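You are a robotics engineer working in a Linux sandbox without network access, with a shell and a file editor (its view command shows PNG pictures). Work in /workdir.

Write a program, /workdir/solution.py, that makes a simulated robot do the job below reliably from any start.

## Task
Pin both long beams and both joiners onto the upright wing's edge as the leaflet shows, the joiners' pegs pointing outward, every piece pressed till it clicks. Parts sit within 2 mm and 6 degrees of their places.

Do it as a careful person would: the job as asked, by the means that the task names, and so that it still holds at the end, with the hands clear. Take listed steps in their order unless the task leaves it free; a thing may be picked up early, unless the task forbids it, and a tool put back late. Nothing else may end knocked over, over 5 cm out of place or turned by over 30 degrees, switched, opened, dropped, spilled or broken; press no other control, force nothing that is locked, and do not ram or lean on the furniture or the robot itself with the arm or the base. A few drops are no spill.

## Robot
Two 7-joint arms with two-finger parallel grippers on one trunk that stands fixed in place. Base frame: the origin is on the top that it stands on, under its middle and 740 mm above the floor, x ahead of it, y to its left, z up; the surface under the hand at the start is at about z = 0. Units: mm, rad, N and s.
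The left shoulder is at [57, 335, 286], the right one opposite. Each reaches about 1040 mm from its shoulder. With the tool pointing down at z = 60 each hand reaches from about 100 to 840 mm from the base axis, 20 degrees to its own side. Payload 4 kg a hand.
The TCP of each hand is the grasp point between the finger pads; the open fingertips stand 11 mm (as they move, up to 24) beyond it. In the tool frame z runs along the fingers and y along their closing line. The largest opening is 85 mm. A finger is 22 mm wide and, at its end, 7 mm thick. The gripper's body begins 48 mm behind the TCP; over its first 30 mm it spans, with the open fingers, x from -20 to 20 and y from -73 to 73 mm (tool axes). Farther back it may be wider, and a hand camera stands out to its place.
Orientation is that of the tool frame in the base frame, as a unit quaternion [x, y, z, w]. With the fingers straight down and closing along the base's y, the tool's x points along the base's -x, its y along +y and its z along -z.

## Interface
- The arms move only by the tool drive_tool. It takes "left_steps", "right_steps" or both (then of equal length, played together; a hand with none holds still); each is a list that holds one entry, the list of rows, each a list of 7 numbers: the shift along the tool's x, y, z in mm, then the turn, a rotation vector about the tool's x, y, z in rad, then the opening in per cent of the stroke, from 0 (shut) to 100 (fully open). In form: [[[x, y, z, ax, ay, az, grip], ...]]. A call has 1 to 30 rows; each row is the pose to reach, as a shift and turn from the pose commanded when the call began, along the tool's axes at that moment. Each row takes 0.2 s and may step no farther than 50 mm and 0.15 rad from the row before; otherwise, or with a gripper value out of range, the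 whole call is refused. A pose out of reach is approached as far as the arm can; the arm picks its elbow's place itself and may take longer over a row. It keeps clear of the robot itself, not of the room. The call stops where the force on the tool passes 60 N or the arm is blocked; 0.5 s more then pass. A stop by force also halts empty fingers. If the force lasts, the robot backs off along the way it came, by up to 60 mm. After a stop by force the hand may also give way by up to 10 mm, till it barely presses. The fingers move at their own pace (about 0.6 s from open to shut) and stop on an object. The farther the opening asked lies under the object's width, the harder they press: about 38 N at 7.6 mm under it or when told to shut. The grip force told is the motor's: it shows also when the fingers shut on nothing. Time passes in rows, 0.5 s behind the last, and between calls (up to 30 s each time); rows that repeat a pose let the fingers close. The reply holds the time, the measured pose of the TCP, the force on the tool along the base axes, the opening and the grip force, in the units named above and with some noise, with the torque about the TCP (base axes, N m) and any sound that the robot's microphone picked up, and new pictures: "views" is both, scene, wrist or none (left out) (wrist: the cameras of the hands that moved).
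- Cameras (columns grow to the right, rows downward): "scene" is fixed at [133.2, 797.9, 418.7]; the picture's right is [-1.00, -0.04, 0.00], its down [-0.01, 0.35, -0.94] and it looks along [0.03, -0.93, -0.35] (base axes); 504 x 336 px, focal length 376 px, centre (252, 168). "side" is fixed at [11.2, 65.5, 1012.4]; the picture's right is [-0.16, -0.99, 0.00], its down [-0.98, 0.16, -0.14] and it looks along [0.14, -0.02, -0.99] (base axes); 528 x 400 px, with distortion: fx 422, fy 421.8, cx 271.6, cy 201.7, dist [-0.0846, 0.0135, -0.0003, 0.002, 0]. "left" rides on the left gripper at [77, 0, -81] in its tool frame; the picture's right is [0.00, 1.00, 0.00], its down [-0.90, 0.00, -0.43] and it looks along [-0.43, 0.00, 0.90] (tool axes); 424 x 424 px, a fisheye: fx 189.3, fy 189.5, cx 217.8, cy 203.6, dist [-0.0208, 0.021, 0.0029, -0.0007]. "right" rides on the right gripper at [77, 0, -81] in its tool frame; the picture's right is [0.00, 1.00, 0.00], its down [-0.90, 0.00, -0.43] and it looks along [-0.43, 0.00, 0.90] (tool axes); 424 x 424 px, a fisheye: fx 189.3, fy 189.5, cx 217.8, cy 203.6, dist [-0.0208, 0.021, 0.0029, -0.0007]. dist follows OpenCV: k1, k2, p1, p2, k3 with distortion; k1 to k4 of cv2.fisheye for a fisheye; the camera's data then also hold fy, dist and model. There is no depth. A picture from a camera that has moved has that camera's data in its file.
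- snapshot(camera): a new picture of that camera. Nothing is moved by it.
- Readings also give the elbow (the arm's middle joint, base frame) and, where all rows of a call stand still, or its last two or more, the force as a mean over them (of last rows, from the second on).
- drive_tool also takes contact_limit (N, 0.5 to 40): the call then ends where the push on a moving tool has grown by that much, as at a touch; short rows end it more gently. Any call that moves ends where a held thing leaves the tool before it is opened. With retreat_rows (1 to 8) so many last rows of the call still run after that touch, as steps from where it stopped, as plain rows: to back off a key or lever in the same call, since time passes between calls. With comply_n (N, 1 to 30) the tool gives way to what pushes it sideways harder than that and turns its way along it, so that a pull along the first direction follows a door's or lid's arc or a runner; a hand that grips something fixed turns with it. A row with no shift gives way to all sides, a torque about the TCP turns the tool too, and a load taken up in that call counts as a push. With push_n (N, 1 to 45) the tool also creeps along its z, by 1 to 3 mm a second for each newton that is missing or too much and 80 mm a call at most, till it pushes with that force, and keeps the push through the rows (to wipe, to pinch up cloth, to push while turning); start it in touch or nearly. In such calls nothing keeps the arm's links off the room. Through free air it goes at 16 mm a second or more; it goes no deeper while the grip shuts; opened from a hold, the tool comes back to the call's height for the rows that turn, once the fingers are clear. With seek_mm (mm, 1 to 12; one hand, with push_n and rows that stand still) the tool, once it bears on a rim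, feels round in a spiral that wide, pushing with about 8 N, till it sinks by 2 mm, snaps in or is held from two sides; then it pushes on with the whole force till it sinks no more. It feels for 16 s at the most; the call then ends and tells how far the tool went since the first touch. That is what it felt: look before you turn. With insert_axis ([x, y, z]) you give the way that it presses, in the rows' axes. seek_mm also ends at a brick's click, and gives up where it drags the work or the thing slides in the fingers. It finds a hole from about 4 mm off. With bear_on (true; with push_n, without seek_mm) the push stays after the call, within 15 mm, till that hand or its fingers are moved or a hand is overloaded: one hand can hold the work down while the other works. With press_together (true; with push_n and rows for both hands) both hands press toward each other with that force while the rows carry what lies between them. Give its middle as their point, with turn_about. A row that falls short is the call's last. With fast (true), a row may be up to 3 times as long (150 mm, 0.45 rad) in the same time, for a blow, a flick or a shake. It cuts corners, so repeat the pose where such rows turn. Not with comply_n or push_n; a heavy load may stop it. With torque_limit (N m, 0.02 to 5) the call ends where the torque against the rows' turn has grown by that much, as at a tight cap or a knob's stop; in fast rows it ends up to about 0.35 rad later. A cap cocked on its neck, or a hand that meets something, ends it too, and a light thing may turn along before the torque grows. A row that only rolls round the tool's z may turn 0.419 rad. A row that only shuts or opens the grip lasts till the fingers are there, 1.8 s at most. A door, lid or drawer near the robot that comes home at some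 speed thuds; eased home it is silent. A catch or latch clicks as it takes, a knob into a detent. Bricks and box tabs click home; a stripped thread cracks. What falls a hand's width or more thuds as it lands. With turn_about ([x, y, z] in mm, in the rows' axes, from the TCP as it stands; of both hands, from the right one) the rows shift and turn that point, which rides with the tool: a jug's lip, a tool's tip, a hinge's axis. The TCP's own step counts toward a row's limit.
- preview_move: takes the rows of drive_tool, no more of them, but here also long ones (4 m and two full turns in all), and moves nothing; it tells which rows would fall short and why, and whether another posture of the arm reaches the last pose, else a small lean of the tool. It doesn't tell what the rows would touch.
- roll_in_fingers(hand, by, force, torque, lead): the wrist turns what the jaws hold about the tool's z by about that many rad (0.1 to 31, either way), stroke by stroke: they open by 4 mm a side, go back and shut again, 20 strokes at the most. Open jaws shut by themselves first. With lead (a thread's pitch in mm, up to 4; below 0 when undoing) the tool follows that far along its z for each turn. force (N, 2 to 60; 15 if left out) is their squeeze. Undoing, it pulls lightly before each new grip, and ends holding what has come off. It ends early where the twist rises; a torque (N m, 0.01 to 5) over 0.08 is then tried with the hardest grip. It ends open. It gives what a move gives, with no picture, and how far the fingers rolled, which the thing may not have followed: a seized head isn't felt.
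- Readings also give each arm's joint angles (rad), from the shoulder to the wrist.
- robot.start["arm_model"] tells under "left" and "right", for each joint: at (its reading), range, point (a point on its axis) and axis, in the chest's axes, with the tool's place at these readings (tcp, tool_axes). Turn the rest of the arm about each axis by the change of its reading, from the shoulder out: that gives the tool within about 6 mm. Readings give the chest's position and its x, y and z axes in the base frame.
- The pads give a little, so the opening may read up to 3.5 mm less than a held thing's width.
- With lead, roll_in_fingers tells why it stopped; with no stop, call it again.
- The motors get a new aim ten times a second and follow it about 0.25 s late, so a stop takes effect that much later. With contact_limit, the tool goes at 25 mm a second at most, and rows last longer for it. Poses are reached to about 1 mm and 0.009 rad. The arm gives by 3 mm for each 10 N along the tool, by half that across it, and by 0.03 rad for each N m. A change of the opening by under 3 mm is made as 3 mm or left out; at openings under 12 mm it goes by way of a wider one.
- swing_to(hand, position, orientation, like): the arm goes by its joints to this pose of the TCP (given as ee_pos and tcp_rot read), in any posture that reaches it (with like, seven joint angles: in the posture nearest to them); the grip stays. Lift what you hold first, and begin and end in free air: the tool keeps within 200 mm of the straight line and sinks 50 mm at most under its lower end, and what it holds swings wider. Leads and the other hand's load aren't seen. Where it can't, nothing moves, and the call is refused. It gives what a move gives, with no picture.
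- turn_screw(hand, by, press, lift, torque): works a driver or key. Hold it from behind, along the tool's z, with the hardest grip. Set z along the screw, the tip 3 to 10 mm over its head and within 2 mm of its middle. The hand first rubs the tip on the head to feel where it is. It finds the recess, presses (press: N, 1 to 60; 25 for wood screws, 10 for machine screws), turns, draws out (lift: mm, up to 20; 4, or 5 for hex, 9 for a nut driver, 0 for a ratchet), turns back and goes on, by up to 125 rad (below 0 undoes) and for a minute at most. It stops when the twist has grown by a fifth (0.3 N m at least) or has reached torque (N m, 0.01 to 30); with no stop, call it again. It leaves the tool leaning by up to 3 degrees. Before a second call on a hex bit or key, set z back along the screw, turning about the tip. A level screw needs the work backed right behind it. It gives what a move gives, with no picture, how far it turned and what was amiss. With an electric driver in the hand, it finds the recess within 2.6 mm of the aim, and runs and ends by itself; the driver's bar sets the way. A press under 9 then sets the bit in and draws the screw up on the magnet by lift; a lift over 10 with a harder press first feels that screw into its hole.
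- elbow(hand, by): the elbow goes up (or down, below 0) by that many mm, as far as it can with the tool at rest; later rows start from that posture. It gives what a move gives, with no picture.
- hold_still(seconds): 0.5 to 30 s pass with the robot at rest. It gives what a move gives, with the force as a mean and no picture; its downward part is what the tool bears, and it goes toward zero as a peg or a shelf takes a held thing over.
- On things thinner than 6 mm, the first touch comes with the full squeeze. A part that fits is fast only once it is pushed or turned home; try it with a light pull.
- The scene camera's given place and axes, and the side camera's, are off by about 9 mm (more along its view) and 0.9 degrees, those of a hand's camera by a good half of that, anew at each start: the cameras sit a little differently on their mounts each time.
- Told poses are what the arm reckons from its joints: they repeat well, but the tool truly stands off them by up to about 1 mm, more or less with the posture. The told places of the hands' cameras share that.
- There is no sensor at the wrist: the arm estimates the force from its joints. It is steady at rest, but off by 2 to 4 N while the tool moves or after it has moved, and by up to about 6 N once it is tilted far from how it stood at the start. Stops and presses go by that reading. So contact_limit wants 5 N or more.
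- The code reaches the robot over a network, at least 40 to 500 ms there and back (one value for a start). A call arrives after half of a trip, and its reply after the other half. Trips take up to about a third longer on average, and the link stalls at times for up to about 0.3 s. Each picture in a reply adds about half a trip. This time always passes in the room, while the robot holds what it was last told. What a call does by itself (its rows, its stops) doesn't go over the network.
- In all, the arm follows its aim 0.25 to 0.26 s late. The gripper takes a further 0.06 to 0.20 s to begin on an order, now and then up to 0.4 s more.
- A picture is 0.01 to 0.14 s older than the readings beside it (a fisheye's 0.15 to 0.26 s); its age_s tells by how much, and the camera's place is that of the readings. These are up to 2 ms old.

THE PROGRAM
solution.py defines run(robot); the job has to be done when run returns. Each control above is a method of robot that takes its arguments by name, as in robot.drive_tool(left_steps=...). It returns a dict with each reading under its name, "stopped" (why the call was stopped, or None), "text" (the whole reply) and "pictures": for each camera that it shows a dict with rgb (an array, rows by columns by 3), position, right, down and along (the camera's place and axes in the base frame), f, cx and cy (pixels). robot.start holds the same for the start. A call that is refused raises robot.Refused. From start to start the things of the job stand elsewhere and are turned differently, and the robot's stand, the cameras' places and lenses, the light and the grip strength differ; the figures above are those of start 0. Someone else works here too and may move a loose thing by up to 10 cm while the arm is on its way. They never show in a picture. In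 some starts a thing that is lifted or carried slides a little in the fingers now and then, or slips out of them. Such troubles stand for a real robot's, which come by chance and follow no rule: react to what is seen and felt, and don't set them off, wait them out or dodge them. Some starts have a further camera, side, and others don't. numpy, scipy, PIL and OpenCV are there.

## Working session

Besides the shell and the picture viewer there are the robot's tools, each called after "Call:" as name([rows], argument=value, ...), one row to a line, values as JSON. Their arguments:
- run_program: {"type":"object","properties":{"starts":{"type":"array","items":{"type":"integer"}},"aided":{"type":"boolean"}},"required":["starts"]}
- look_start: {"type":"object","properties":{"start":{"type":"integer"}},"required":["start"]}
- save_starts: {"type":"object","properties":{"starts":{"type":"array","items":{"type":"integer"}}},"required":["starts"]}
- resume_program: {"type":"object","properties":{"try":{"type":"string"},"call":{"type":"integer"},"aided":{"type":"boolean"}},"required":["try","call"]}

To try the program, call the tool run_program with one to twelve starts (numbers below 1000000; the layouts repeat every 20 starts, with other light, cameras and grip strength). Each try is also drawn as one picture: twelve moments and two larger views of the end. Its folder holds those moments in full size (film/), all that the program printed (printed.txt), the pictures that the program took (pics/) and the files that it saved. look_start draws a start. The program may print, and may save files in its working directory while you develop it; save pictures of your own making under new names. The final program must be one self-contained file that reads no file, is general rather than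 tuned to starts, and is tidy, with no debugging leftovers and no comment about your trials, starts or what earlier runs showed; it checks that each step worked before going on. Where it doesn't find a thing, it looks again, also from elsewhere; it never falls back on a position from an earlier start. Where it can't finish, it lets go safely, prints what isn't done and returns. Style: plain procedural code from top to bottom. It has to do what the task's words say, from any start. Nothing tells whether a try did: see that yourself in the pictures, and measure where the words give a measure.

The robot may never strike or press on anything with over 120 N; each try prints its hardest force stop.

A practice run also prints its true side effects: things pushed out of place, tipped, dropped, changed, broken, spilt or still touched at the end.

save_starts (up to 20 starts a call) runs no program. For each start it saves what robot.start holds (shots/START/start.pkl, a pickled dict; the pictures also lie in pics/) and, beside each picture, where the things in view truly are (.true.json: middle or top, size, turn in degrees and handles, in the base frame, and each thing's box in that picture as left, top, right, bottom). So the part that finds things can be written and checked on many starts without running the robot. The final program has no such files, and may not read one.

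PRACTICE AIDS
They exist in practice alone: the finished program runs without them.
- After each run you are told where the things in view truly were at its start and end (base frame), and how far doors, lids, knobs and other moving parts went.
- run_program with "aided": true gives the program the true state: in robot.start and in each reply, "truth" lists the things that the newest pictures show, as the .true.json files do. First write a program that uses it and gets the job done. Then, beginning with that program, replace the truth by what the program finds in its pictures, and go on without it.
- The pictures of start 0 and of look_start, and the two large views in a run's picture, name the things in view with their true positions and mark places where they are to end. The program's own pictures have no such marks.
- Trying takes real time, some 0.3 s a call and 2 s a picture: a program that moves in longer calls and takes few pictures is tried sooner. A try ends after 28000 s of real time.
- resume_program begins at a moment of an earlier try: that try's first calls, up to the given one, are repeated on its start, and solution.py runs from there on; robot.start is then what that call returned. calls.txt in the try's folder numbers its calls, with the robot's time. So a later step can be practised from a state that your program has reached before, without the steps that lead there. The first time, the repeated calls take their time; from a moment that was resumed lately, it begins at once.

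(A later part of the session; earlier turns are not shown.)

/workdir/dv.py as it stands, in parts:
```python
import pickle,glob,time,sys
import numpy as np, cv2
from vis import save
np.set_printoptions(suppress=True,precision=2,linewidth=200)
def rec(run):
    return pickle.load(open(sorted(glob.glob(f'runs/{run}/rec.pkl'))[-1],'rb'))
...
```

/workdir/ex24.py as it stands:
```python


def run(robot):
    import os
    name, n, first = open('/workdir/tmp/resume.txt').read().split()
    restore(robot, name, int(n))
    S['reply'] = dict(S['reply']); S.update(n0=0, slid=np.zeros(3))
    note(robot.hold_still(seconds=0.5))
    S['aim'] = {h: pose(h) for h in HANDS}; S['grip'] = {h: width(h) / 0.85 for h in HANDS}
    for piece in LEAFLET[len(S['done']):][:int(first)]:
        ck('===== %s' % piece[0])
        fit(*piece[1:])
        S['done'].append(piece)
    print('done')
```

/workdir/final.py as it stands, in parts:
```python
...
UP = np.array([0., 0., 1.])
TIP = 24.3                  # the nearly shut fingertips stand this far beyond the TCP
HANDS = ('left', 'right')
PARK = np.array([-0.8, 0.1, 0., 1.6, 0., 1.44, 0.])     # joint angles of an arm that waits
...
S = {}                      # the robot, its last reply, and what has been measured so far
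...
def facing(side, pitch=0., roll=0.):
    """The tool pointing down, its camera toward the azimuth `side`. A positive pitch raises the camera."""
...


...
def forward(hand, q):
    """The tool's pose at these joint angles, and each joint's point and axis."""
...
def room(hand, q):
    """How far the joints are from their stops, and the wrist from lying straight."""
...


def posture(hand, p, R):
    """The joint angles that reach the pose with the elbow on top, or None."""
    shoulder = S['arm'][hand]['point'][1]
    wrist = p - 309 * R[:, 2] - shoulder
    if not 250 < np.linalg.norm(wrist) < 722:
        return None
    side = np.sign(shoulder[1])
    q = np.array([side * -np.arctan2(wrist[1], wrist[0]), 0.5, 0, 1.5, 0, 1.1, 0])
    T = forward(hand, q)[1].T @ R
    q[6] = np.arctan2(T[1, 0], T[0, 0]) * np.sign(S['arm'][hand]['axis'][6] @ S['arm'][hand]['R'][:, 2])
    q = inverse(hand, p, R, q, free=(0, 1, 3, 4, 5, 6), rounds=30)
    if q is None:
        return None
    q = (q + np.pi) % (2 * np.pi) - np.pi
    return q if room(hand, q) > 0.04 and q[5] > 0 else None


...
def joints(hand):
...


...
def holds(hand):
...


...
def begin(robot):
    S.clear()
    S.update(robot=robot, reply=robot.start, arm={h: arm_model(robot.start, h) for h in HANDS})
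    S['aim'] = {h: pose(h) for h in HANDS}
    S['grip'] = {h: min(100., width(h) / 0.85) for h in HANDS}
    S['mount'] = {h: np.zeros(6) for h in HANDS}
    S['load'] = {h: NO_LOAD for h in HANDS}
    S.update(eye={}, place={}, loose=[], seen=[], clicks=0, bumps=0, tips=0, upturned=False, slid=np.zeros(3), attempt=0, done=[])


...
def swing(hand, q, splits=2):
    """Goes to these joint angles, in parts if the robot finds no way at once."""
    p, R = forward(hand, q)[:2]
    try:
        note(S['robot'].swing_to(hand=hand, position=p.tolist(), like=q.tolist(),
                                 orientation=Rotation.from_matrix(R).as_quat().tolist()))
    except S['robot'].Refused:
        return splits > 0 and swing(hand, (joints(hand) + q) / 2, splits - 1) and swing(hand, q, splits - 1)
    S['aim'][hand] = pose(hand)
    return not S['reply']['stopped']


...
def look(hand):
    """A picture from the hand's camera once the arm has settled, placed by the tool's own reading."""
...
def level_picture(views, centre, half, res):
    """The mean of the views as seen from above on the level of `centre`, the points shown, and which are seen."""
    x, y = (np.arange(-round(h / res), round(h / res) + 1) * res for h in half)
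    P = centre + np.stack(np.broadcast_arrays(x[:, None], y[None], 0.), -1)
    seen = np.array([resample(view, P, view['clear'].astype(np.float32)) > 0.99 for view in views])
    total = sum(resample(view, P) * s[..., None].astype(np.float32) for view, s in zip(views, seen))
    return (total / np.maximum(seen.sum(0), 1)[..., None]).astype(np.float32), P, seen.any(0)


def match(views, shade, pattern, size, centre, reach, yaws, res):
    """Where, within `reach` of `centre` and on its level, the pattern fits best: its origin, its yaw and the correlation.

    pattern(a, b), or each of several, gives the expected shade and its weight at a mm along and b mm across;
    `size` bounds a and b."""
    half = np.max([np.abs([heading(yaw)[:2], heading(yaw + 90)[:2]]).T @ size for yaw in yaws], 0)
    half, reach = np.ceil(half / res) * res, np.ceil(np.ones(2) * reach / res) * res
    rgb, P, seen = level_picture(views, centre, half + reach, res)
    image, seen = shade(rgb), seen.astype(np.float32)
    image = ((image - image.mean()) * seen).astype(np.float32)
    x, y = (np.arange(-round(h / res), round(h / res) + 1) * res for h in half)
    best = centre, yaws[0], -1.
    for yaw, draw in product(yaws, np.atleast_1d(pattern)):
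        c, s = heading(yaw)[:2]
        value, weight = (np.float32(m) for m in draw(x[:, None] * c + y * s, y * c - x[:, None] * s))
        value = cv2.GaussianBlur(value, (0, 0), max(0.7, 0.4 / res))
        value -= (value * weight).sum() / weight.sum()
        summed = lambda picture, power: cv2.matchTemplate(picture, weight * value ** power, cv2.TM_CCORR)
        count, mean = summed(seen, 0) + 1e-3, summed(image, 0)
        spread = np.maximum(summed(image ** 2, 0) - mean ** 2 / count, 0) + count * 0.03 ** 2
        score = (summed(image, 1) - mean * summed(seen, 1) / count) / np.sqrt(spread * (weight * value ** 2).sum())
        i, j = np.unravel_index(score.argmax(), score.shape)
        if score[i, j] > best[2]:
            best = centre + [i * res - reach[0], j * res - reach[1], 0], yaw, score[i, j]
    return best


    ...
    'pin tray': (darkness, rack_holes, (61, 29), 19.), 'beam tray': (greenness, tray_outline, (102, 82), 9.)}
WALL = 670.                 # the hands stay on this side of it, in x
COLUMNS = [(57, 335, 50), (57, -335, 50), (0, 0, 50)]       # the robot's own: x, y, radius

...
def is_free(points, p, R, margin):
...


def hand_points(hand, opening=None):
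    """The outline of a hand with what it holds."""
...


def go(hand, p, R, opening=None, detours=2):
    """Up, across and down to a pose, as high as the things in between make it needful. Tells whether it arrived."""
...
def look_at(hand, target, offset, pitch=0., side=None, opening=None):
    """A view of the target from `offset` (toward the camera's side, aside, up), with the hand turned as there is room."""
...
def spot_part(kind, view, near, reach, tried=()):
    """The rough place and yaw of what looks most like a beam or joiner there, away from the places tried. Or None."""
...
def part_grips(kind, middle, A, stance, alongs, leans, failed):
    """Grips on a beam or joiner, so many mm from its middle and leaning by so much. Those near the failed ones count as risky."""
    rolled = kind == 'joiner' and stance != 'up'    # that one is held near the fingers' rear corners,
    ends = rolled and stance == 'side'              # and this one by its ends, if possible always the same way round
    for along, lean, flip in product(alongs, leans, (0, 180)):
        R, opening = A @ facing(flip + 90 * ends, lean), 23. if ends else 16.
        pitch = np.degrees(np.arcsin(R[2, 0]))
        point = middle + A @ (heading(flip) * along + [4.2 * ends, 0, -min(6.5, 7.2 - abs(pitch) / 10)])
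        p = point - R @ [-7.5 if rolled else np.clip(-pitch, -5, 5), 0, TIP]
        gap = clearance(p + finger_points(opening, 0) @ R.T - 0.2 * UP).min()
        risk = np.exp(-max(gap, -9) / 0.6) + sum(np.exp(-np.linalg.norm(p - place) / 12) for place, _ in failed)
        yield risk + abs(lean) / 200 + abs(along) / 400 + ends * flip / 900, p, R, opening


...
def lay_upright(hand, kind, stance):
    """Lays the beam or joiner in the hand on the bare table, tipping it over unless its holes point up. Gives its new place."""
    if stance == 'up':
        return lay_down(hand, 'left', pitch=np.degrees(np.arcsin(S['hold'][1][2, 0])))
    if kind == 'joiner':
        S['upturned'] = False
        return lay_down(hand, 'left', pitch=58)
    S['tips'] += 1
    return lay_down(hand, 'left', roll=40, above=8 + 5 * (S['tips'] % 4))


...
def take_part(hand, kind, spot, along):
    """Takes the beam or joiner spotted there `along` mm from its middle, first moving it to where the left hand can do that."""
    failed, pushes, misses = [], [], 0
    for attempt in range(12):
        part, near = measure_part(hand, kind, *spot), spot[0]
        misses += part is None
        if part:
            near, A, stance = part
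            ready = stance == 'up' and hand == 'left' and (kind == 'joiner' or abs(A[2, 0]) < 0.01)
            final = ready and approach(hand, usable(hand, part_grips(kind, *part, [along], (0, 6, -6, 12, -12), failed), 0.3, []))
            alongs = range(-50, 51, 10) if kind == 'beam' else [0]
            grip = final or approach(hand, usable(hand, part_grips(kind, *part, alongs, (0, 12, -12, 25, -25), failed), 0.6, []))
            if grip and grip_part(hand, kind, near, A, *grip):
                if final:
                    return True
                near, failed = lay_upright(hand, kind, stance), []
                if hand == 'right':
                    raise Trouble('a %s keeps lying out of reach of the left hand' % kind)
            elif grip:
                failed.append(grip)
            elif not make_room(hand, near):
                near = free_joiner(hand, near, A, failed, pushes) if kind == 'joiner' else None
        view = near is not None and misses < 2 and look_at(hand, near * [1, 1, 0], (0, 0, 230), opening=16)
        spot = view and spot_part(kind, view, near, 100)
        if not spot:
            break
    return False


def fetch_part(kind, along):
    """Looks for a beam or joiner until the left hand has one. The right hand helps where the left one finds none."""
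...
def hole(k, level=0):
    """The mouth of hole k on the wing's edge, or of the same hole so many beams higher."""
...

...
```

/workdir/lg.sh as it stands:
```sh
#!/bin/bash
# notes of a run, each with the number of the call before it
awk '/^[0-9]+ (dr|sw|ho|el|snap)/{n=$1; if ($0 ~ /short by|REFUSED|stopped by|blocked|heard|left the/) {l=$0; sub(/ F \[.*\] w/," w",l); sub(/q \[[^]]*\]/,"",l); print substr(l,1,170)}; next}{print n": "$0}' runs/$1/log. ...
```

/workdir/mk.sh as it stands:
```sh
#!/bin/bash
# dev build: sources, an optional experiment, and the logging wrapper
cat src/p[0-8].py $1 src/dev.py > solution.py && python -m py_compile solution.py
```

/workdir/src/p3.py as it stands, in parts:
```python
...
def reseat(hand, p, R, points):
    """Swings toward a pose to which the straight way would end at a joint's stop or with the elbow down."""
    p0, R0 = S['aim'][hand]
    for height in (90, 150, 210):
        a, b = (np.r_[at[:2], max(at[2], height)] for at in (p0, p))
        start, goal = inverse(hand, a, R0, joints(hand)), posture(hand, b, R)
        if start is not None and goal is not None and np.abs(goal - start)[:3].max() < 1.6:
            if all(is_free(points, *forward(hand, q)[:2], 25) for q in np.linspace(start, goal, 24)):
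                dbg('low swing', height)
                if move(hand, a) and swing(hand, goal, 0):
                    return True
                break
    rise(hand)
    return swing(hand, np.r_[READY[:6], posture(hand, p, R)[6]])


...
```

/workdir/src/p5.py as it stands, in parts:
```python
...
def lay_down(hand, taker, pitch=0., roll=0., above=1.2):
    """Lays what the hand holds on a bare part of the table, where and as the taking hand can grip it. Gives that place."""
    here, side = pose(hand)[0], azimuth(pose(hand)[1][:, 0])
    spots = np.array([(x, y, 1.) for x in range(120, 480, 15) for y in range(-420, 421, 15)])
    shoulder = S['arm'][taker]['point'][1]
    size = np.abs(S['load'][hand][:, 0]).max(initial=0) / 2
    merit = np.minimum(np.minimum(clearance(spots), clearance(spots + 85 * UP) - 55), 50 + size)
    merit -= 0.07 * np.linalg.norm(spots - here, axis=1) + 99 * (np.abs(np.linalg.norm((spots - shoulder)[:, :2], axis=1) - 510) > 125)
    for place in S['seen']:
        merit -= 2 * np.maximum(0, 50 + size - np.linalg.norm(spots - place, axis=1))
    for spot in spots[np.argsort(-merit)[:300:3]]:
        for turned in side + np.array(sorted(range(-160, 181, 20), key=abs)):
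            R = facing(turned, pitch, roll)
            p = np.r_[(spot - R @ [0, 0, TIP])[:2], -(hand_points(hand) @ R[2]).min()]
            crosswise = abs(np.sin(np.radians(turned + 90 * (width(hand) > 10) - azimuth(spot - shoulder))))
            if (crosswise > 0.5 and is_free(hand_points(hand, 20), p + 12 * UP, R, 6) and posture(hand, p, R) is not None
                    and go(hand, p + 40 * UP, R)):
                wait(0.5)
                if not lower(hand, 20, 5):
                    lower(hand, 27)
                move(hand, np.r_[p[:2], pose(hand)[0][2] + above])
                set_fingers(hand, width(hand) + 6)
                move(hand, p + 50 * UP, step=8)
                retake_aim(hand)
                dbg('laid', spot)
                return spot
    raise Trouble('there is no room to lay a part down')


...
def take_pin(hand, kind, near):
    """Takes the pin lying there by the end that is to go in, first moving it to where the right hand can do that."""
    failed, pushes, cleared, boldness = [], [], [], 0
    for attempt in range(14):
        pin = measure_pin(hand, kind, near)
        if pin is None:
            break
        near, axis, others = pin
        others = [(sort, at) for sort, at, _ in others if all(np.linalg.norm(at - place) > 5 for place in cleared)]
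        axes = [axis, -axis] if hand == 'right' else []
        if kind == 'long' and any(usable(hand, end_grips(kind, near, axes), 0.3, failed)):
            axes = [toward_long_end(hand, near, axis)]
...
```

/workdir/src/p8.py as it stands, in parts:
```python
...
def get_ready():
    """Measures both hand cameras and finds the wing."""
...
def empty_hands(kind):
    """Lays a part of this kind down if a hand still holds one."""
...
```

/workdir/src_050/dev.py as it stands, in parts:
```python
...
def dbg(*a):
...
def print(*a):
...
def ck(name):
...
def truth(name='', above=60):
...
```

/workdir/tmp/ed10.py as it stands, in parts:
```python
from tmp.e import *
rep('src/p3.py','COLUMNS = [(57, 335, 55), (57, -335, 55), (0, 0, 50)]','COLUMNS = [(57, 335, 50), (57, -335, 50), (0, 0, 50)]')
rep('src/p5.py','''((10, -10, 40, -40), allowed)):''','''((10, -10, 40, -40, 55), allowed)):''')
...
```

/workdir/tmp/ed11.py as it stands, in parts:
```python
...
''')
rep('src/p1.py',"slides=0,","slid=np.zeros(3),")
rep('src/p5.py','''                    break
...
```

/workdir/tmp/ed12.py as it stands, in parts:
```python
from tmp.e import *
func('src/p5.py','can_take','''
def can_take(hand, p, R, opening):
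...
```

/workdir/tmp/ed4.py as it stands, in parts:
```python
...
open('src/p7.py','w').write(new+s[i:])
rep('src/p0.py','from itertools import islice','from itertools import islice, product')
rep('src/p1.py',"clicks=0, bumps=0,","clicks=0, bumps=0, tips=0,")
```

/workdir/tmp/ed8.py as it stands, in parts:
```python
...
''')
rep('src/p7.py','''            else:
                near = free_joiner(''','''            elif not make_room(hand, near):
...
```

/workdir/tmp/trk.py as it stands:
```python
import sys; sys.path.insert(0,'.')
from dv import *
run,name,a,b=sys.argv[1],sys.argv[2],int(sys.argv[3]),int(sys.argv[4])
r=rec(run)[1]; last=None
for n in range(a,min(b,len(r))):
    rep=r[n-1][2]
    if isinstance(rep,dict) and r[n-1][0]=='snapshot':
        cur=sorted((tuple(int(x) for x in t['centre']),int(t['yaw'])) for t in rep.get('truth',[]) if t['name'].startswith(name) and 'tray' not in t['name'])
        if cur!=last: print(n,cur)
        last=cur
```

```bash
cd /workdir; ./lg.sh 052_start402 | awk -F'[: ]' '$1>=1251' | grep -v "fits\|blue\|tray\|edge\|rough" | cut -c1-170 | uniq -f1 | head -24; awk '$1>=1268 && $1 ~ /^[0-9]+$/' runs/052_start402/log.txt | grep " sw\| el" | cut -c1-170 | head -8;  tail -8 runs/052_start402/log.txt | cut -c1-190
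```

```text
1251: width 7.6
1253: held l joiner [10.4 0.7 20.9] -45 170
1253: joiner turn [12.4 -1.4 -4. ] -7.2 0.93 [-5]
1259: down (0,0) [-0. -0.8 -0.2] [-0.5 0.3 0.6] 7.6
1278: pushed -15.3 [ 1.1 -1.7 -1.8] [-2.3 1.9 30.8] 7.6
1288: laid [450. 300. 1.]
1332: joiner [447.9 305.8 16. ] -266 0 -0.03 up 0.91 [(J[449,312,4],94,169)]
1332: joiner [447.9 305.8 16. ] -266 0 -0.03 side 0.91 [(J[449,312,4],94,169)]
1332: joiner [449.5 303.2 46. ] -122.6 0 -0.28 end 0.71 []
1339: joiner [449.4 307.8 8. ] -264 0 0.15 up 0.31 [(J[449,312,4],94,169)]
1339: grip risk 0.00 side -174 pitch 0 open 23 [441.5 311.2 25.8]
1346: width 16
1353: laid [450. 315. 1.]
1364: joiner [445.6 326. 8. ] 226 0 -0.03 up 1.1 [(J[443,323,3],-133,90)]
1364: joiner [445.5 325.8 8. ] 226 0 0.12 side 1.13 [(J[443,323,3],-133,90)]
1364: grip risk 0.00 side -44 pitch 0 open 23 [448. 317.6 25.8]
1371: width 16
1371: reseat -0.04 [ 0. 0.6 -0. 2. 0. 0.5 0.7] [-0.8 1. 0. 2.5 -1.8 1. -2.8] True
1371: low swing 90
1373 swing_to REFUSED it found no way there; nothing moved
1377 drL 2628 18 [410,248.6,144.5] w 16 left hand out of reach,approached as far as the arm can: row 16 (row 16: joint 4 at its end (1 is at the shoulder); short
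1378 drL 2631 9 [414.5,260.2,134.8] w 16 left hand out of reach,approached as far as the arm can: row 2 (row 2: joint 4,7 at its end (1 is at the shoulder); short
1379 drL 2632 8 [419.3,270.1,124.7] w 16 left hand out of reach,approached as far as the arm can: row 2 (row 2: joint 4,7 at its end (1 is at the shoulder); short
1380 drL 2633 18 [421.5,271.7,124.3] w 16 left hand out of reach,approached as far as the arm can: row 2 (row 2: joint 4,7 at its end (1 is at the shoulder); shor
1373 swing_to REFUSED it found no way there; nothing moved
1376 swL 2621 0 [357.9, 78.1, 317.3] F [0.4, 0.9, -1.2] w 16.0 q [0.7, 0.2, 0.0, 1.6, -0.0, 1.3, -2.8]  
1384 swing_to REFUSED it found no way there; nothing moved
1386 elL 2639 0 [426.3, 274.5, 210.2] F [0.1, -1.5, -1.1] w 16.0 q [-1.4, 0.6, -1.5, 2.4, -2.9, -0.1, 2.7]  left hand out of reach, approached as far as the arm can: row 
1388 swing_to REFUSED it found no way there; nothing moved
1389 swing_to REFUSED it found no way there; nothing moved
1390 swL 2646 0 [671.9, 244.9, 451.6] F [-11.3, 2.3, -8.7] w 16.0 q [-0.4, 0.3, -0.9, 1.5, -2.1, -0.8, 1.0]  
1391 swing_to REFUSED it found no way there; nothing moved
TROUBLE there is no room to lay a part down
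TROUBLE there is no room to lay a part down
TROUBLE there is no room to lay a part down
TROUBLE there is no room to lay a part down
TROUBLE there is no room to lay a part down
TROUBLE there is no room to lay a part down
## Stopped, since there is no room to lay a part down. Not done: the left joiner.
## The hands are not clear, since there is no room to lay a part down.
```

```bash
cd /workdir; cat > tmp/ed13.py <<'EOF'
from tmp.e import *
rep('src/p1.py','''def posture(hand, p, R):
    """The joint angles that reach the pose with the elbow on top, or None."""''','''def posture(hand, p, R, spare=0.04):
    """The joint angles that reach the pose with the elbow on top and so much room to spare, or None."""''')
rep('src/p1.py','room(hand, q) > 0.04 and q[5] > 0','room(hand, q) > spare and q[5] > 0')
rep('src/p1.py','''        return splits > 0 and swing(hand, (joints(hand) + q) / 2, splits - 1) and swing(hand, q, splits - 1)
''','''        half = (joints(hand) + q) / 2
        return splits > 0 and forward(hand, half)[0][0] < WALL - 40 and swing(hand, half, splits - 1) and swing(hand, q, splits - 1)
''')
rep('src/p3.py','''WALL = 670.                 # the hands stay on this side of it, in x
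''','')
rep('src/p0.py','''HANDS = (''','''WALL = 670.                 # the hands stay on this side of it, in x
HANDS = (''')
rep('src/p5.py','''            if (crosswise > 0.5 and is_free(hand_points(hand, 20), p + 12 * UP, R, 6) and posture(hand, p, R) is not None
                    and go(hand, p + 40 * UP, R)):
''','''            if (0.5 < crosswise < (0.87 if taker == 'left' else 2) and is_free(hand_points(hand, 20), p + 12 * UP, R, 6)
                    and posture(hand, p, R, 0.04 + (abs(pitch) + roll) / 250) is not None and go(hand, p + 40 * UP, R)):
''')
rep('src/p7.py','''        yield risk + abs(lean) / 200 + abs(along) / 400 + ends * flip / 900, p, R, opening''','''        yield risk + abs(lean) / 200 + abs(along) / 400 + 0.3 * ends * (flip != S['flip']), p, R, opening''')
rep('src/p7.py','''        S['upturned'] = False
''','''        S.update(upturned=False, flip=180 * (S['hold'][1][1, 0] < 0))
''')
rep('src/p1.py',"upturned=False,","upturned=False, flip=0,")
rep('src/p3.py',"rgb, P, seen = level_picture(views, centre, half + reach, res)","rgb, seen = level_picture(views, centre, half + reach, res)")
rep('src/p3.py',"on the level of `centre`, the points shown, and which are seen.","on the level of `centre`, and which of its pixels are seen.")
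rep('src/p3.py',".astype(np.float32), P, seen.any(0)",".astype(np.float32), seen.any(0)")
rep('src/p5.py',"for attempt in range(14):","for _ in range(14):")
rep('src/p7.py',"for attempt in range(12):","for _ in range(12):")
EOF
python -c "exec(open('tmp/ed13.py').read())"; grep -n "level_picture" src/*.py | cut -c1-150; python mkfinal.py
for r in runs/052*; do grep -A1 "^reseat.*True" $r/log.txt | grep -v "^--" | paste - - | awk '{print ($0 ~ /low swing/) ? "low " $NF : "ready"}'; done | sort | uniq -c; cat runs/052*/log.txt | grep "^reseat.*True" | shuf -n 12 --random-source=final.py | cut -c1-110;  cat runs/05[02]*/log.txt | grep "left the tool" | cut -c1-48
```

```text
src/p3.py:41:def level_picture(views, centre, half, res):
src/p3.py:57:    rgb, seen = level_picture(views, centre, half + reach, res)
src/p7.py:56:    mouth, peg = (level_picture(views, middle + along * heading(turned) - 2 * UP, (1, 1), 0.5)[0][..., 0].mean() for along in (0, 7))
src/p7.py:206:    blue = [blueness(level_picture(views, pin + by, (2, 2), 0.5)[0]).mean() for by in shifts]
undefined []
1719 lines; longest 160
     43 low 150
     14 low 210
     19 low 90
      8 ready
reseat -0.05 [ 1.   0.9 -0.2  1.4  0.2  0.9  2.2] [ 0.8  0.9  0.   1.9 -1.6  0.9  2. ] True
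reseat -0.15 [ 0.6  0.7 -0.4  1.7  0.4  0.7  0.5] [ 0.8  0.9  0.   1.9 -1.6  0.9  2. ] True
reseat -0.11 [ 0.9  0.6  0.1  2.1 -0.1  0.5  0.9] [ 0.8  0.9  0.   1.9 -1.6  0.9  2. ] True
reseat -0.09 [ 1.   0.9 -0.2  1.2  0.2  1.   1.9] [ 0.8  0.9  0.   1.9 -1.6  0.9  2. ] True
reseat -0.04 [-0.4  0.6  0.   2.1 -0.6  1.2 -2.5] [ 1.1  1.   0.   1.2  0.2  1.5 -2.9] True
reseat -0.13 [ 1.7  0.7  0.4  1.8 -0.3  0.7 -0.5] [ 0.8  0.9  0.   1.9 -1.6  0.9  2. ] True
reseat -0.08 [ 0.5  0.5 -0.9  2.   0.5  0.9  3. ] [ 0.1  0.6  0.   2.  -0.   0.6 -1.6] True
reseat -0.16 [ 0.6  0.9 -0.6  1.5  0.6  0.9  0.3] [ 0.9  0.9  0.   1.7 -1.6  0.8  1.8] True
reseat -0.15 [ 1.4  0.6  0.   1.9 -0.   0.6 -1.4] [ 0.8  0.9  0.   1.9 -1.6  0.9  2. ] True
reseat -0.02 [ 1.3  0.8 -0.2  1.5  0.2  0.9  2.8] [ 0.8  0.9  0.   1.9 -1.6  0.9  2. ] True
reseat -0.06 [ 1.3  0.8 -0.2  1.5  0.2  0.8  2.4] [ 0.9  0.9  0.   1.7 -1.6  0.8  1.8] True
reseat -0.13 [ 0.8  1.  -0.4  1.1  0.4  1.1  1.6] [ 0.8  0.9  0.   1.9 -1.6  0.9  2. ] True
298 drR 617 7 [265.8, 329.1, 63.4] F [-1.3, 1.5,
446 drR 911 6 [143.1, 192.0, 57.0] F [-2.3, -0.4
489 swR 996 0 [343.0, -11.9, 331.9] F [-3.0, 0.4
733 swR 1296 0 [309.2, 124.8, 354.0] F [-0.9, 0.
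851 swR 1498 0 [179.9, 237.0, 131.3] F [0.1, 1.3
1380 drL 2852 15 [248.1, -251.7, 109.3] F [0.2, 
1409 drL 2907 4 [259.5, -226.8, 28.4] F [-0.4, 1
1466 drL 3019 18 [251.7, -213.3, 110.3] F [0.0, 
862 drL 1659 21 [232.7, 100.4, 167.2] F [0.1, 1.
1032 drL 1966 18 [191.8, -186.0, 153.8] F [0.9, 
127 swR 237 0 [357.2, -77.0, 317.6] F [-0.8, 0.7
642 drR 1166 7 [306.4, 135.9, 64.5] F [-1.9, 0.3
730 drL 1341 18 [251.1, 143.1, 155.0] F [-0.1, -
173 drR 340 6 [222.9, 185.1, 43.6] F [0.4, -0.4,
287 drR 528 7 [273.8, 326.3, 59.8] F [1.1, -1.4,
231 swR 415 0 [326.2, -7.4, 328.2] F [-0.7, 1.2,
481 drR 880 4 [390.5, 195.7, 150.0] F [-0.1, 2.1
713 drL 1298 21 [265.3, 65.6, 171.0] F [-0.4, 2.
86 drR 160 4 [344.9, 224.5, 63.8] F [0.1, 1.0, -
126 drL 251 18 [270.9, 156.9, 155.6] F [1.3, 1.5
```

```bash
cd /workdir; cat > tmp/t_h.py <<'EOF'
import glob,re
for f in sorted(glob.glob('runs/05[02]*/log.txt')):
    L=open(f).read().split('\n')
    for i,l in enumerate(L):
        if l.startswith('reseat') and l.endswith('True'):
            nx=L[i+1:i+4]
            low=nx[0].startswith('low')
            ref=low and any('REFUSED' in x for x in nx[1:3])
            if not low or ref:
                print(f[8:-8], L[i-1][:4], re.sub(r' +',' ',l[7:-5]), nx[0][:14] if low else '-', 'REF' if ref else '')
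EOF
python tmp/t_h.py | cut -c1-130
```

```text
_start25 widt -0.12 [ 1.1 0.8 0.1 1.4 -0.1 0.9 -2.2] [ 0.8 0.9 0. 1.9 -1.6 0.9 2. ] low swing 150 REF
_start28 126  -0.14 [ 1.3 0.8 -0.2 1.5 0.2 0.8 1.6] [ 0.9 0.9 0. 1.7 -1.6 0.8 1.8] - 
_start28 widt -0.09 [ 1.4 0.8 -0. 1.5 0. 0.8 1.6] [ 0.9 0.9 0. 1.7 -1.6 0.8 1.8] - 
_start28 widt -0.06 [ 1.3 1.1 -0.2 0.9 0.2 1.2 2.6] [ 0.9 0.9 0. 1.7 -1.6 0.8 1.8] - 
_start31 widt -0.13 [ 1.3 1. 0.3 1.1 -0.3 1.1 -2.5] [ 0.8 0.9 0. 1.9 -1.6 0.9 2. ] low swing 150 REF
_start31 widt -0.13 [ 1.2 1. -0.2 1.2 0.2 1. 1. ] [ 0.8 0.9 0. 1.9 -1.6 0.9 2. ] - 
_start31 widt -0.14 [ 1.5 0.7 0.3 1.8 -0.3 0.7 -2.2] [ 0.8 0.9 0. 1.9 -1.6 0.9 2. ] low swing 150 REF
_start31 widt -0.27 [ 1.8 0.8 0.6 2.1 0.1 -0.3 -0.8] [ 1.4 0.8 0. 1.9 1.6 0.5 -2.4] - 
_start31 widt -0.27 [ 1.2 1. -0.4 1. 0.3 1.2 0.4] [-0.4 0.7 0. 2.3 -1.5 0.7 -1.8] - 
_start31 widt 0.01 [-0.2 0.7 -0.4 2. 0.4 0.6 2. ] [-0.5 0.7 0. 2.3 -1.6 0.7 -1.8] low swing 90 REF
_start31 widt -0.07 [ 1.2 0.9 -0.1 1.2 0.1 1. 0.1] [ 0.7 0.7 0. 2.3 1.4 0.7 -1.3] - 
_start402 widt -0.06 [ 1.4 0.6 0.6 2.1 -0.6 0.6 -1. ] [ 0.8 0.9 0. 1.9 -1.6 0.9 2. ] low swing 150 REF
_start402 widt -0.14 [ 1.2 1. -0.4 1.1 0.4 1.1 -0.3] [ 0.8 0.9 0. 1.9 -1.6 0.9 2. ] - 
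_start402 widt -0.14 [ 1.6 0.7 0.3 1.7 -0.3 0.7 -2.4] [ 0.8 0.9 0. 1.9 -1.6 0.9 2. ] low swing 150 REF
_start402 504  -0.04 [-0.4 0.6 0. 2.1 -0.6 1.2 -2.5] [ 1.1 1. 0. 1.2 0.2 1.5 -2.9] - 
_start402 833  -0.14 [ 1.2 0.6 0.4 2.1 -0.4 0.6 -1.9] [ 0.8 0.9 0. 1.9 -1.6 0.9 2. ] low swing 210 REF
_start402 widt -0.15 [ 1.4 0.7 -0.2 1.7 0.2 0.7 -1. ] [ 0.8 0.9 0. 1.9 -1.6 0.9 2. ] low swing 90 REF
_start402 1108 -0.08 [ 0.5 0.5 -0.9 2. 0.5 0.9 3. ] [ 0.1 0.6 0. 2. -0. 0.6 -1.6] - 
_start402 widt -0.04 [ 0. 0.6 -0. 2. 0. 0.5 0.7] [-0.8 1. 0. 2.5 -1.8 1. -2.8] low swing 90 REF
_start402 1382 -0.84 [-1.1 0.7 -1. 2.5 -3. 0.2 3. ] [-0.7 1. 0. 2.5 -1.8 1.1 -2.8] low swing 210 REF
_start405 widt -0.12 [ 1.1 0.8 0.1 1.4 -0.1 0.9 -2.2] [ 0.8 0.9 0. 1.9 -1.6 0.9 2. ] low swing 150 REF
_start405 widt -0.15 [ 1.3 0.9 0.5 1.4 -0.5 1. -2.4] [ 0.8 0.9 0. 1.9 -1.6 0.9 2. ] low swing 150 REF
_start406 226  -0.06 [ 1.3 0.8 -0.2 1.5 0.2 0.8 2.4] [ 0.9 0.9 0. 1.7 -1.6 0.8 1.8] low swing 150 REF
_start406 widt -0.16 [ 1.8 0.9 0.6 1.6 -0.6 0.9 -1.8] [ 0.9 0.9 0. 1.7 -1.6 0.8 1.8] low swing 150 REF
_start406 widt -0.15 [ 1.2 0.8 -0.5 1.5 0.5 0.9 -0.4] [ 0.9 0.9 0. 1.7 -1.6 0.8 1.8] - 
_start408 widt -0.15 [ 1.2 0.8 -0.3 1.5 0.3 0.8 1.6] [ 0.9 0.9 0. 1.7 -1.6 0.8 1.8] - 
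_start408 widt -0.14 [ 1.8 0.9 0.6 1.5 -0.6 0.9 -1.6] [ 0.9 0.9 0. 1.7 -1.6 0.8 1.8] low swing 150 REF
_start408 widt -0.15 [ 1.4 0.8 -0. 1.5 0. 0.8 0.8] [ 0.9 0.9 0. 1.7 -1.6 0.8 1.8] - 
_start408 widt -0.16 [ 1.3 1. -0.3 1. 0.3 1.1 -0.7] [ 0.9 0.9 0. 1.7 -1.6 0.8 1.8] - 
_start409 widt -0.13 [ 1.4 0.8 -0. 1.5 0. 0.8 -1.5] [ 0.8 0.9 0. 1.9 -1.6 0.9 2. ] low swing 90 REF
_start410 widt -0.15 [ 1.3 0.7 0.6 1.8 -0.5 0.8 -2.1] [ 0.8 0.9 0. 1.9 -1.6 0.9 2. ] low swing 210 REF
_start413 widt -0.15 [ 1.6 0.7 0.3 1.7 -0.3 0.8 -1. ] [ 0.8 0.9 0. 1.9 -1.6 0.9 2. ] low swing 90 REF
_start413 widt -0.15 [ 1.6 0.8 0.3 1.5 -0.3 0.9 -1.4] [ 0.8 0.9 0. 1.9 -1.6 0.9 2. ] low swing 90 REF
_start416 widt -0.14 [ 1.1 1. 0.2 1.1 -0.2 1.1 -1.9] [ 0.8 0.9 0. 1.9 -1.6 0.9 2. ] - 
_start417 widt -0.08 [ 1.4 0.8 -0.1 1.4 0.1 0.9 -2.5] [ 0.8 0.9 0. 1.9 -1.6 0.9 2. ] low swing 150 REF
_start417 widt -0.12 [ 1.4 1.1 0.1 0.8 -0.1 1.3 -2.2] [ 0.8 0.9 0. 1.9 -1.6 0.9 2. ] low swing 150 REF
_start417 683  -0.14 [ 1.6 0.8 0.4 1.5 -0.3 0.9 -2.4] [ 0.8 0.9 0. 1.9 -1.6 0.9 2. ] low swing 150 REF
_start417 widt -0.14 [ 1.4 0.7 0. 1.7 -0. 0.7 -1.7] [ 0.8 0.9 0. 1.9 -1.6 0.9 2. ] low swing 150 REF
_start423 widt -0.14 [ 1.6 0.8 0.4 1.5 -0.4 0.9 -1.1] [ 0.8 0.9 0. 1.9 -1.6 0.9 2. ] low swing 90 REF
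_start423 widt -0.05 [ 1.8 0.7 0.6 2. -0.6 0.7 -0.8] [ 0.8 0.9 0. 1.9 -1.6 0.9 2. ] low swing 90 REF
_start423 widt -0.09 [ 1.7 0.9 0.6 1.5 -0.5 1. -1. ] [ 0.8 0.9 0. 1.9 -1.6 0.9 2. ] low swing 90 REF
_start423 widt -0.15 [ 1.4 0.6 0. 1.9 -0. 0.6 -1.4] [ 0.8 0.9 0. 1.9 -1.6 0.9 2. ] low swing 90 REF
```

```bash
cd /workdir; sed -i 's/if move(hand, a) and swing(hand, goal, 0):/if move(hand, a) and swing(hand, goal):/' src/p3.py; grep -n "swing(hand, goal" src/p3.py; sed -i 's/slid=np.zeros(3))/slid=np.zeros(3), flip=0)/' ex24.py; echo "052_start402 1006 1" > tmp/resume.txt; ./mk.sh ex24.py
```

```text
272:                if move(hand, a) and swing(hand, goal):
```

Call:
resume_program(try="052_start402", call=1032, aided=true)

```text
start 402: the program ran to its end; ended at 2045 s after 44 calls; force stops 0; side effects: none; picture: runs/053_start402/film.png
truly, at the start (base frame, mm): long pin middle [234.0, 75.0, 3.0], turned -52.0 degrees; long pin middle [268.0, 208.0, 8.0], turned 30.0 degrees; short pin middle [184.0, 294.0, 3.0], turned 4.0 degrees; short pin middle [162.0, 88.0, 3.0], turned 138.0 degrees; long beam middle [227.0, -310.0, 16.0], turned -90.0 degrees; long beam middle [267.0, -310.0, 16.0], turned -90.0 degrees; joiner middle [190.0, -276.0, 16.0], turned -90.0 degrees; joiner middle [190.0, -346.0, 16.0], turned -90.0 degrees; wing leaflet middle [462.0, -38.0, 133.0], turned -83.0 degrees; upright wing middle [200.0, -60.0, 58.0], turned -90.0 degrees; pin tray middle [220.0, 180.0, 10.0], turned -90.0 degrees; beam tray middle [230.0, -310.0, 7.0], turned -90.0 degrees; slotted holder middle [200.0, -60.0, 19.0], turned -90.0 degrees
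truly, at the end (base frame, mm): long beam middle [200.0, -68.0, 115.0], turned -90.0 degrees; long beam middle [200.0, -44.0, 106.0], turned -90.0 degrees; joiner middle [200.0, 17.0, 114.0], turned 89.0 degrees; joiner middle [72.0, -202.0, 4.0], turned 178.0 degrees; upright wing middle [200.0, -60.0, 58.0], turned -90.0 degrees; slotted holder middle [200.0, -60.0, 19.0], turned -90.0 degrees; pin tray middle [220.0, 180.0, 10.0], turned -90.0 degrees; wing leaflet middle [462.0, -38.0, 133.0], turned -83.0 degrees; beam tray middle [230.0, -310.0, 7.0], turned -90.0 degrees
done
```

```bash
cd /workdir; ./lg.sh 053_start402 | grep -v "fits\|blue" | cut -c1-150 | head -20; python tmp/trk.py 053_start402 joiner 1 50 | cut -c1-150; echo; python tmp/trk.py 052_start402 joiner 560 1060 | cut -c1-120 | tail -14
```

```text
1: CK ===== the left joiner 1
1: elbow 35 [ 0.3 0.7 -0.9 1.4 0.6 1.2 1.8]
8: edge [ 0. -0.4 0. ] [199.3 -55.7 118. ] -90 0.73 0.72 0.72
11: beam tray (array([ 229.5791674,-309.1265565,9. ]),(-90.1)) 0.93 [('beam tray',[230,-310,7],-90,0)]
11: rough [ 189.8 -271.7 20. ] -90 0.07
17: joiner [ 189.5 -271.4 20. ] -90 0 0.15 up 0.19 [(J[190,-276,16],-90,0)]
17: grip risk 0.00 side -90 pitch 0 open 16 [ 189.5 -271.4 37.8]
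24: width 7.2
26: held l joiner [ 5.2 0.3 21.6] -91 0
26: joiner turn [12.2 -0.3 -4. ] -1.5 0.92 [-1]
32: down (0,0) [ 0.7 -0.2 1.1] [-0.8 0.4 2.2] 7.2
41 drL 2040 2 [200.5,11.5,135.9] w 7.2 q heard: snap
41: pushed -6.2 [ 1.2 -0.8 -0. ] [-1.1 0.7 16.3] 7.2
44: ## done
5 [((72, -202, 4), 178), ((190, -276, 16), -90)]
8 [((72, -202, 4), 178)]
11 [((72, -202, 4), 178), ((190, -276, 16), -90)]
26 [((72, -202, 4), 178), ((189, -277, 46), -91)]

771 [((200, -129, 106), -90)]
791 [((200, -128, 106), -90)]
943 [((190, -276, 16), -90), ((200, -128, 106), -90)]
947 [((200, -128, 106), -90)]
966 [((190, -276, 16), -90), ((200, -128, 106), -90)]
969 [((200, -128, 106), -90)]
972 [((190, -276, 16), -90)]
1009 [((190, -276, 16), -90), ((200, -128, 106), -90)]
1012 [((200, -128, 106), -90)]
1015 [((190, -276, 16), -90)]
1030 [((189, -276, 46), -90)]
1035 [((200, -128, 106), -90), ((216, -191, 4), -60)]
1041 [((216, -191, 4), -60)]
1045 [((200, -128, 106), -90), ((216, -191, 4), -60)]
```

```bash
cd /workdir; cat > ex25.py <<'EOF'


def run(robot):
    begin(robot); get_ready(); ck('x')
    fetch_part('joiner', 0)
    for i in range(5):
        try:
            if holds('left'):
                look('left')
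                dbg('CYCLE', [t[1:] for t in truth('joiner', 22)])
                R = facing(S['place']['wing'][1] + 180 * (i % 2))
                go('left', hole(17 * (1 - i % 2), 7), R)
                near = lay_down('left', 'left')
                S['upturned'] = True
            view = look_at('left', near * [1, 1, 0], (0, 0, 230), opening=16)
            spot = spot_part('joiner', view, near, 60)
            dbg('TOOK', spot and take_part('left', 'joiner', spot, 0))
        except Trouble as t:
            dbg('TROUBLE', t)
    look('left')
    dbg('CYCLE', [t[1:] for t in truth('joiner', 22)])
    empty_hands('joiner')
EOF
./mk.sh ex25.py
```

```text
(no output)
```

Call:
run_program(starts=[400,406,409,410], aided=true)

```text
start 400: the program ran to its end; ended at 956 s after 517 calls; force stops 0; side effects: none; picture: runs/054_start400/film.png
truly, at the start (base frame, mm): long pin middle [204.0, 258.0, 8.0], turned -167.0 degrees; long pin middle [282.0, 265.0, 3.0], turned 53.0 degrees; short pin middle [250.0, 198.0, 8.0], turned -28.0 degrees; short pin middle [286.0, 149.0, 7.0], turned 9.0 degrees; short pin middle [167.0, 239.0, 8.0], turned 142.0 degrees; short pin middle [208.0, 314.0, 3.0], turned -134.0 degrees; long beam middle [227.0, -260.0, 16.0], turned -90.0 degrees; long beam middle [267.0, -260.0, 16.0], turned -90.0 degrees; wing leaflet middle [485.0, -117.0, 133.0], turned -104.0 degrees; upright wing middle [200.0, -10.0, 58.0], turned -90.0 degrees; slotted holder middle [200.0, -10.0, 19.0], turned -90.0 degrees; pin tray middle [210.0, 221.0, 10.0], turned -81.0 degrees
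truly, at the end (base frame, mm): long pin middle [204.0, 258.0, 8.0], turned -167.0 degrees; long pin middle [282.0, 265.0, 3.0], turned 53.0 degrees; short pin middle [250.0, 198.0, 8.0], turned -28.0 degrees; short pin middle [286.0, 149.0, 7.0], turned 9.0 degrees; long beam middle [227.0, -260.0, 16.0], turned -90.0 degrees; long beam middle [267.0, -260.0, 16.0], turned -90.0 degrees; joiner middle [190.0, -226.0, 16.0], turned -90.0 degrees; joiner middle [341.0, 44.0, 4.0], turned -10.0 degrees; upright wing middle [200.0, -10.0, 58.0], turned -90.0 degrees; slotted holder middle [200.0, -10.0, 19.0], turned -90.0 degrees; wing leaflet middle [485.0, -117.0, 133.0], turned -104.0 degrees; pin tray middle [210.0, 221.0, 10.0], turned -81.0 degrees; beam tray middle [230.0, -260.0, 7.0], turned -90.0 degrees

start 406: the program ran to its end; ended at 1002 s after 496 calls; force stops 0; side effects: none; picture: runs/054_start406/film.png
truly, at the start (base frame, mm): long pin middle [365.0, 314.0, 3.0], turned 156.0 degrees; long pin middle [222.0, 184.0, 3.0], turned -79.0 degrees; long beam middle [276.0, -210.0, 16.0], turned -90.0 degrees; long beam middle [316.0, -210.0, 16.0], turned -90.0 degrees; joiner middle [240.0, -176.0, 16.0], turned -90.0 degrees; joiner middle [240.0, -246.0, 16.0], turned -90.0 degrees; wing leaflet middle [547.0, -11.0, 133.0], turned -86.0 degrees; pin tray middle [270.0, 280.0, 10.0], turned -90.0 degrees; upright wing middle [250.0, 40.0, 58.0], turned -90.0 degrees; slotted holder middle [250.0, 40.0, 19.0], turned -90.0 degrees; beam tray middle [280.0, -210.0, 7.0], turned -90.0 degrees
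truly, at the end (base frame, mm): long pin middle [365.0, 314.0, 3.0], turned 156.0 degrees; long pin middle [222.0, 184.0, 3.0], turned -79.0 degrees; short pin middle [340.0, 393.0, 3.0], turned 122.0 degrees; long beam middle [276.0, -210.0, 16.0], turned -90.0 degrees; long beam middle [316.0, -210.0, 16.0], turned -90.0 degrees; joiner middle [170.0, 76.0, 3.0], turned -95.0 degrees; joiner middle [456.0, 395.0, 4.0], turned 147.0 degrees; pin tray middle [270.0, 280.0, 10.0], turned -90.0 degrees; upright wing middle [250.0, 40.0, 58.0], turned -90.0 degrees; wing leaflet middle [547.0, -11.0, 133.0], turned -86.0 degrees; slotted holder middle [250.0, 40.0, 19.0], turned -90.0 degrees

start 409: the program ran to its end; ended at 939 s after 518 calls; force stops 0; side effects: none; picture: runs/054_start409/film.png
truly, at the start (base frame, mm): long pin middle [289.0, 287.0, 3.0], turned 52.0 degrees; long pin middle [203.0, 274.0, 3.0], turned 146.0 degrees; long beam middle [277.0, -310.0, 16.0], turned -90.0 degrees; long beam middle [317.0, -310.0, 16.0], turned -90.0 degrees; joiner middle [240.0, -276.0, 16.0], turned -90.0 degrees; joiner middle [240.0, -346.0, 16.0], turned -90.0 degrees; wing leaflet middle [515.0, -104.0, 133.0], turned -101.0 degrees; upright wing middle [250.0, -60.0, 58.0], turned -90.0 degrees; pin tray middle [270.0, 180.0, 10.0], turned -90.0 degrees; slotted holder middle [250.0, -60.0, 19.0], turned -90.0 degrees; beam tray middle [280.0, -310.0, 7.0], turned -90.0 degrees
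truly, at the end (base frame, mm): long pin middle [289.0, 287.0, 3.0], turned 52.0 degrees; long pin middle [203.0, 274.0, 3.0], turned 146.0 degrees; short pin middle [334.0, 265.0, 3.0], turned 173.0 degrees; short pin middle [273.0, 241.0, 8.0], turned 138.0 degrees; long beam middle [277.0, -310.0, 16.0], turned -90.0 degrees; long beam middle [317.0, -310.0, 16.0], turned -90.0 degrees; joiner middle [240.0, -276.0, 16.0], turned -90.0 degrees; joiner middle [372.0, 46.0, 4.0], turned 1.0 degrees; upright wing middle [250.0, -60.0, 58.0], turned -90.0 degrees; slotted holder middle [250.0, -60.0, 19.0], turned -90.0 degrees; pin tray middle [270.0, 180.0, 10.0], turned -90.0 degrees; wing leaflet middle [515.0, -104.0, 133.0], turned -101.0 degrees; beam tray middle [280.0, -310.0, 7.0], turned -90.0 degrees

start 410: the program ran to its end; ended at 898 s after 502 calls; force stops 0; side effects: none; picture: runs/054_start410/film.png
truly, at the start (base frame, mm): long pin middle [181.0, 281.0, 8.0], turned 180.0 degrees; long pin middle [148.0, 309.0, 3.0], turned 169.0 degrees; short pin middle [221.0, 220.0, 8.0], turned 63.0 degrees; short pin middle [318.0, 335.0, 3.0], turned 73.0 degrees; short pin middle [292.0, 269.0, 3.0], turned -109.0 degrees; short pin middle [220.0, 283.0, 8.0], turned -99.0 degrees; long beam middle [226.0, -210.0, 16.0], turned -90.0 degrees; long beam middle [266.0, -210.0, 16.0], turned -90.0 degrees; joiner middle [190.0, -176.0, 16.0], turned -90.0 degrees; joiner middle [190.0, -246.0, 16.0], turned -90.0 degrees; wing leaflet middle [487.0, 94.0, 133.0], turned -73.0 degrees; upright wing middle [200.0, 40.0, 58.0], turned -90.0 degrees; slotted holder middle [200.0, 40.0, 19.0], turned -90.0 degrees; beam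 tray middle [230.0, -210.0, 7.0], turned -90.0 degrees; pin tray middle [223.0, 270.0, 10.0], turned -92.0 degrees
truly, at the end (base frame, mm): long pin middle [181.0, 281.0, 8.0], turned 180.0 degrees; long pin middle [148.0, 309.0, 3.0], turned 169.0 degrees; short pin middle [221.0, 220.0, 8.0], turned 63.0 degrees; short pin middle [318.0, 335.0, 3.0], turned 73.0 degrees; short pin middle [292.0, 269.0, 3.0], turned -109.0 degrees; short pin middle [220.0, 283.0, 8.0], turned -99.0 degrees; long beam middle [226.0, -210.0, 16.0], turned -90.0 degrees; long beam middle [266.0, -210.0, 16.0], turned -90.0 degrees; joiner middle [373.0, -204.0, 4.0], turned -101.0 degrees; joiner middle [190.0, -246.0, 16.0], turned -90.0 degrees; beam tray middle [230.0, -210.0, 7.0], turned -90.0 degrees; upright wing middle [200.0, 40.0, 58.0], turned -90.0 degrees; slotted holder middle [200.0, 40.0, 19.0], turned -90.0 degrees; wing leaflet middle [487.0, 94.0, 133.0], turned -73.0 degrees
```

```bash
cd /workdir; for s in 400 406 409 410; do echo == $s; ./lg.sh 054_start$s | grep "CYCLE\|TOOK\|TROUBLE\|out of reach\|REFUSED\|thud" | sed 's/array//g' | cut -c1-75 | tr '\n' ';' | sed 's/[0-9]*: //g'; echo; done
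```

```text
== 400
CYCLE [([189,-296,46],-91,1)];TOOK True;CYCLE [([346,37,34],-4,170)];TOOK True;CYCLE [([314,6,34],-17,10)];TOOK True;CYCLE [([345,37,34],5,171)];TOOK True;CYCLE [([312,-27,35],-27,6)];TOOK True;CYCLE [([331,21,35],-12,172)];
== 406
CYCLE [([239,-246,46],-89,0)];TOOK True;CYCLE [([239,-176,46],-91,0)];194 swing_to REFUSED it found no way there; nothing moved;TOOK True;CYCLE [([131,-112,34],69,172)];TOOK True;CYCLE [([145,-82,35],-40,10)];TROUBLE a part has slipped from the fingers;434 swing_to REFUSED it found no way there; nothing moved;TOOK True;CYCLE [([468,399,35],169,170)];
== 409
CYCLE [([240,-346,46],-90,0)];TOOK True;CYCLE [([145,-67,34],-39,172)];TOOK True;CYCLE [([130,-98,35],-47,7)];TOOK True;CYCLE [([451,429,34],169,169)];TOOK True;CYCLE [([360,37,34],1,10)];TOOK True;CYCLE [([360,37,34],6,171)];
== 410
CYCLE [([189,-176,46],-90,0)];TOOK True;CYCLE [([329,-24,36],-23,173)];TOOK True;CYCLE [([313,20,34],1,10)];TOOK True;CYCLE [([314,-38,35],-18,170)];TOOK True;CYCLE [([366,-209,34],-101,10)];TOOK True;CYCLE [([366,-166,34],-80,169)];
```

```bash
cd /workdir; cp -r src src_055; python mkfinal.py && cp final.py solution.py && python -m py_compile solution.py && grep -n "dbg\|truth\|open(\|pickle\|print(" solution.py; grep -n "#" solution.py | grep -v "# -----" | sed 's/.*# //' | cut -c1-110 | head -40
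```

```text
undefined []
1719 lines; longest 160
906:def footprint(kind, middle, axis):
915:            and -4.5 < lowest < ground(footprint(kind, middle, axis)).max() + 7)
946:    gap = clearance(footprint(kind, middle, axis)).min()
1086:    under, fingers, yaw = footprint(kind, middle, axis), finger_points(0, 0), grain(middle)
1710:        print('All ten pieces have clicked home.')
1712:        print('Stopped, since %s. Not done: %s.' % (trouble, ', '.join(piece[0] for piece in LEAFLET[len(S['done']):])))
1719:        print('The hands are not clear, since %s.' % trouble)
the nearly shut fingertips stand this far beyond the TCP
the hands stay on this side of it, in x
joint angles of an arm that waits
and of one that is about to work
the robot, its last reply, and what has been measured so far
it leans on something: backs off
a hand's camera in its tool frame
from hole to hole, and the height of a beam or joiner
each block: its middle along and across the thing, half its length and breadth, its top
the shade that shows each, its pattern, the size and the level of that
the robot's own: x, y, radius
turns the hand where there is more room, and comes in from there
of the right hand's fingers
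its height; on end or not
a finger that closes toward a wall needs more room
a leaning finger sinks by its rounded corner
a grip on the ends, past a wall that must not be pinched
by tall things
a pin that lies against the holder's dark foot hardly shows
the height of its top on its ribs, in its tray, on the table, on the holder
holes up, on its side, peg up: the shade, the pattern, its size, its depth, the least score
it clicks only one way up, so it is rolled on like one that lies on its side
off its cradle it leans on its peg
that one is held near the fingers' rear corners,
and this one by its ends, if possible always the same way round
a first touch lower than this is not on the rim
the pin has slid back between the fingers: takes it higher up
each piece: its name, its kind, its hole counted from the wing's left end, the beams under it
```

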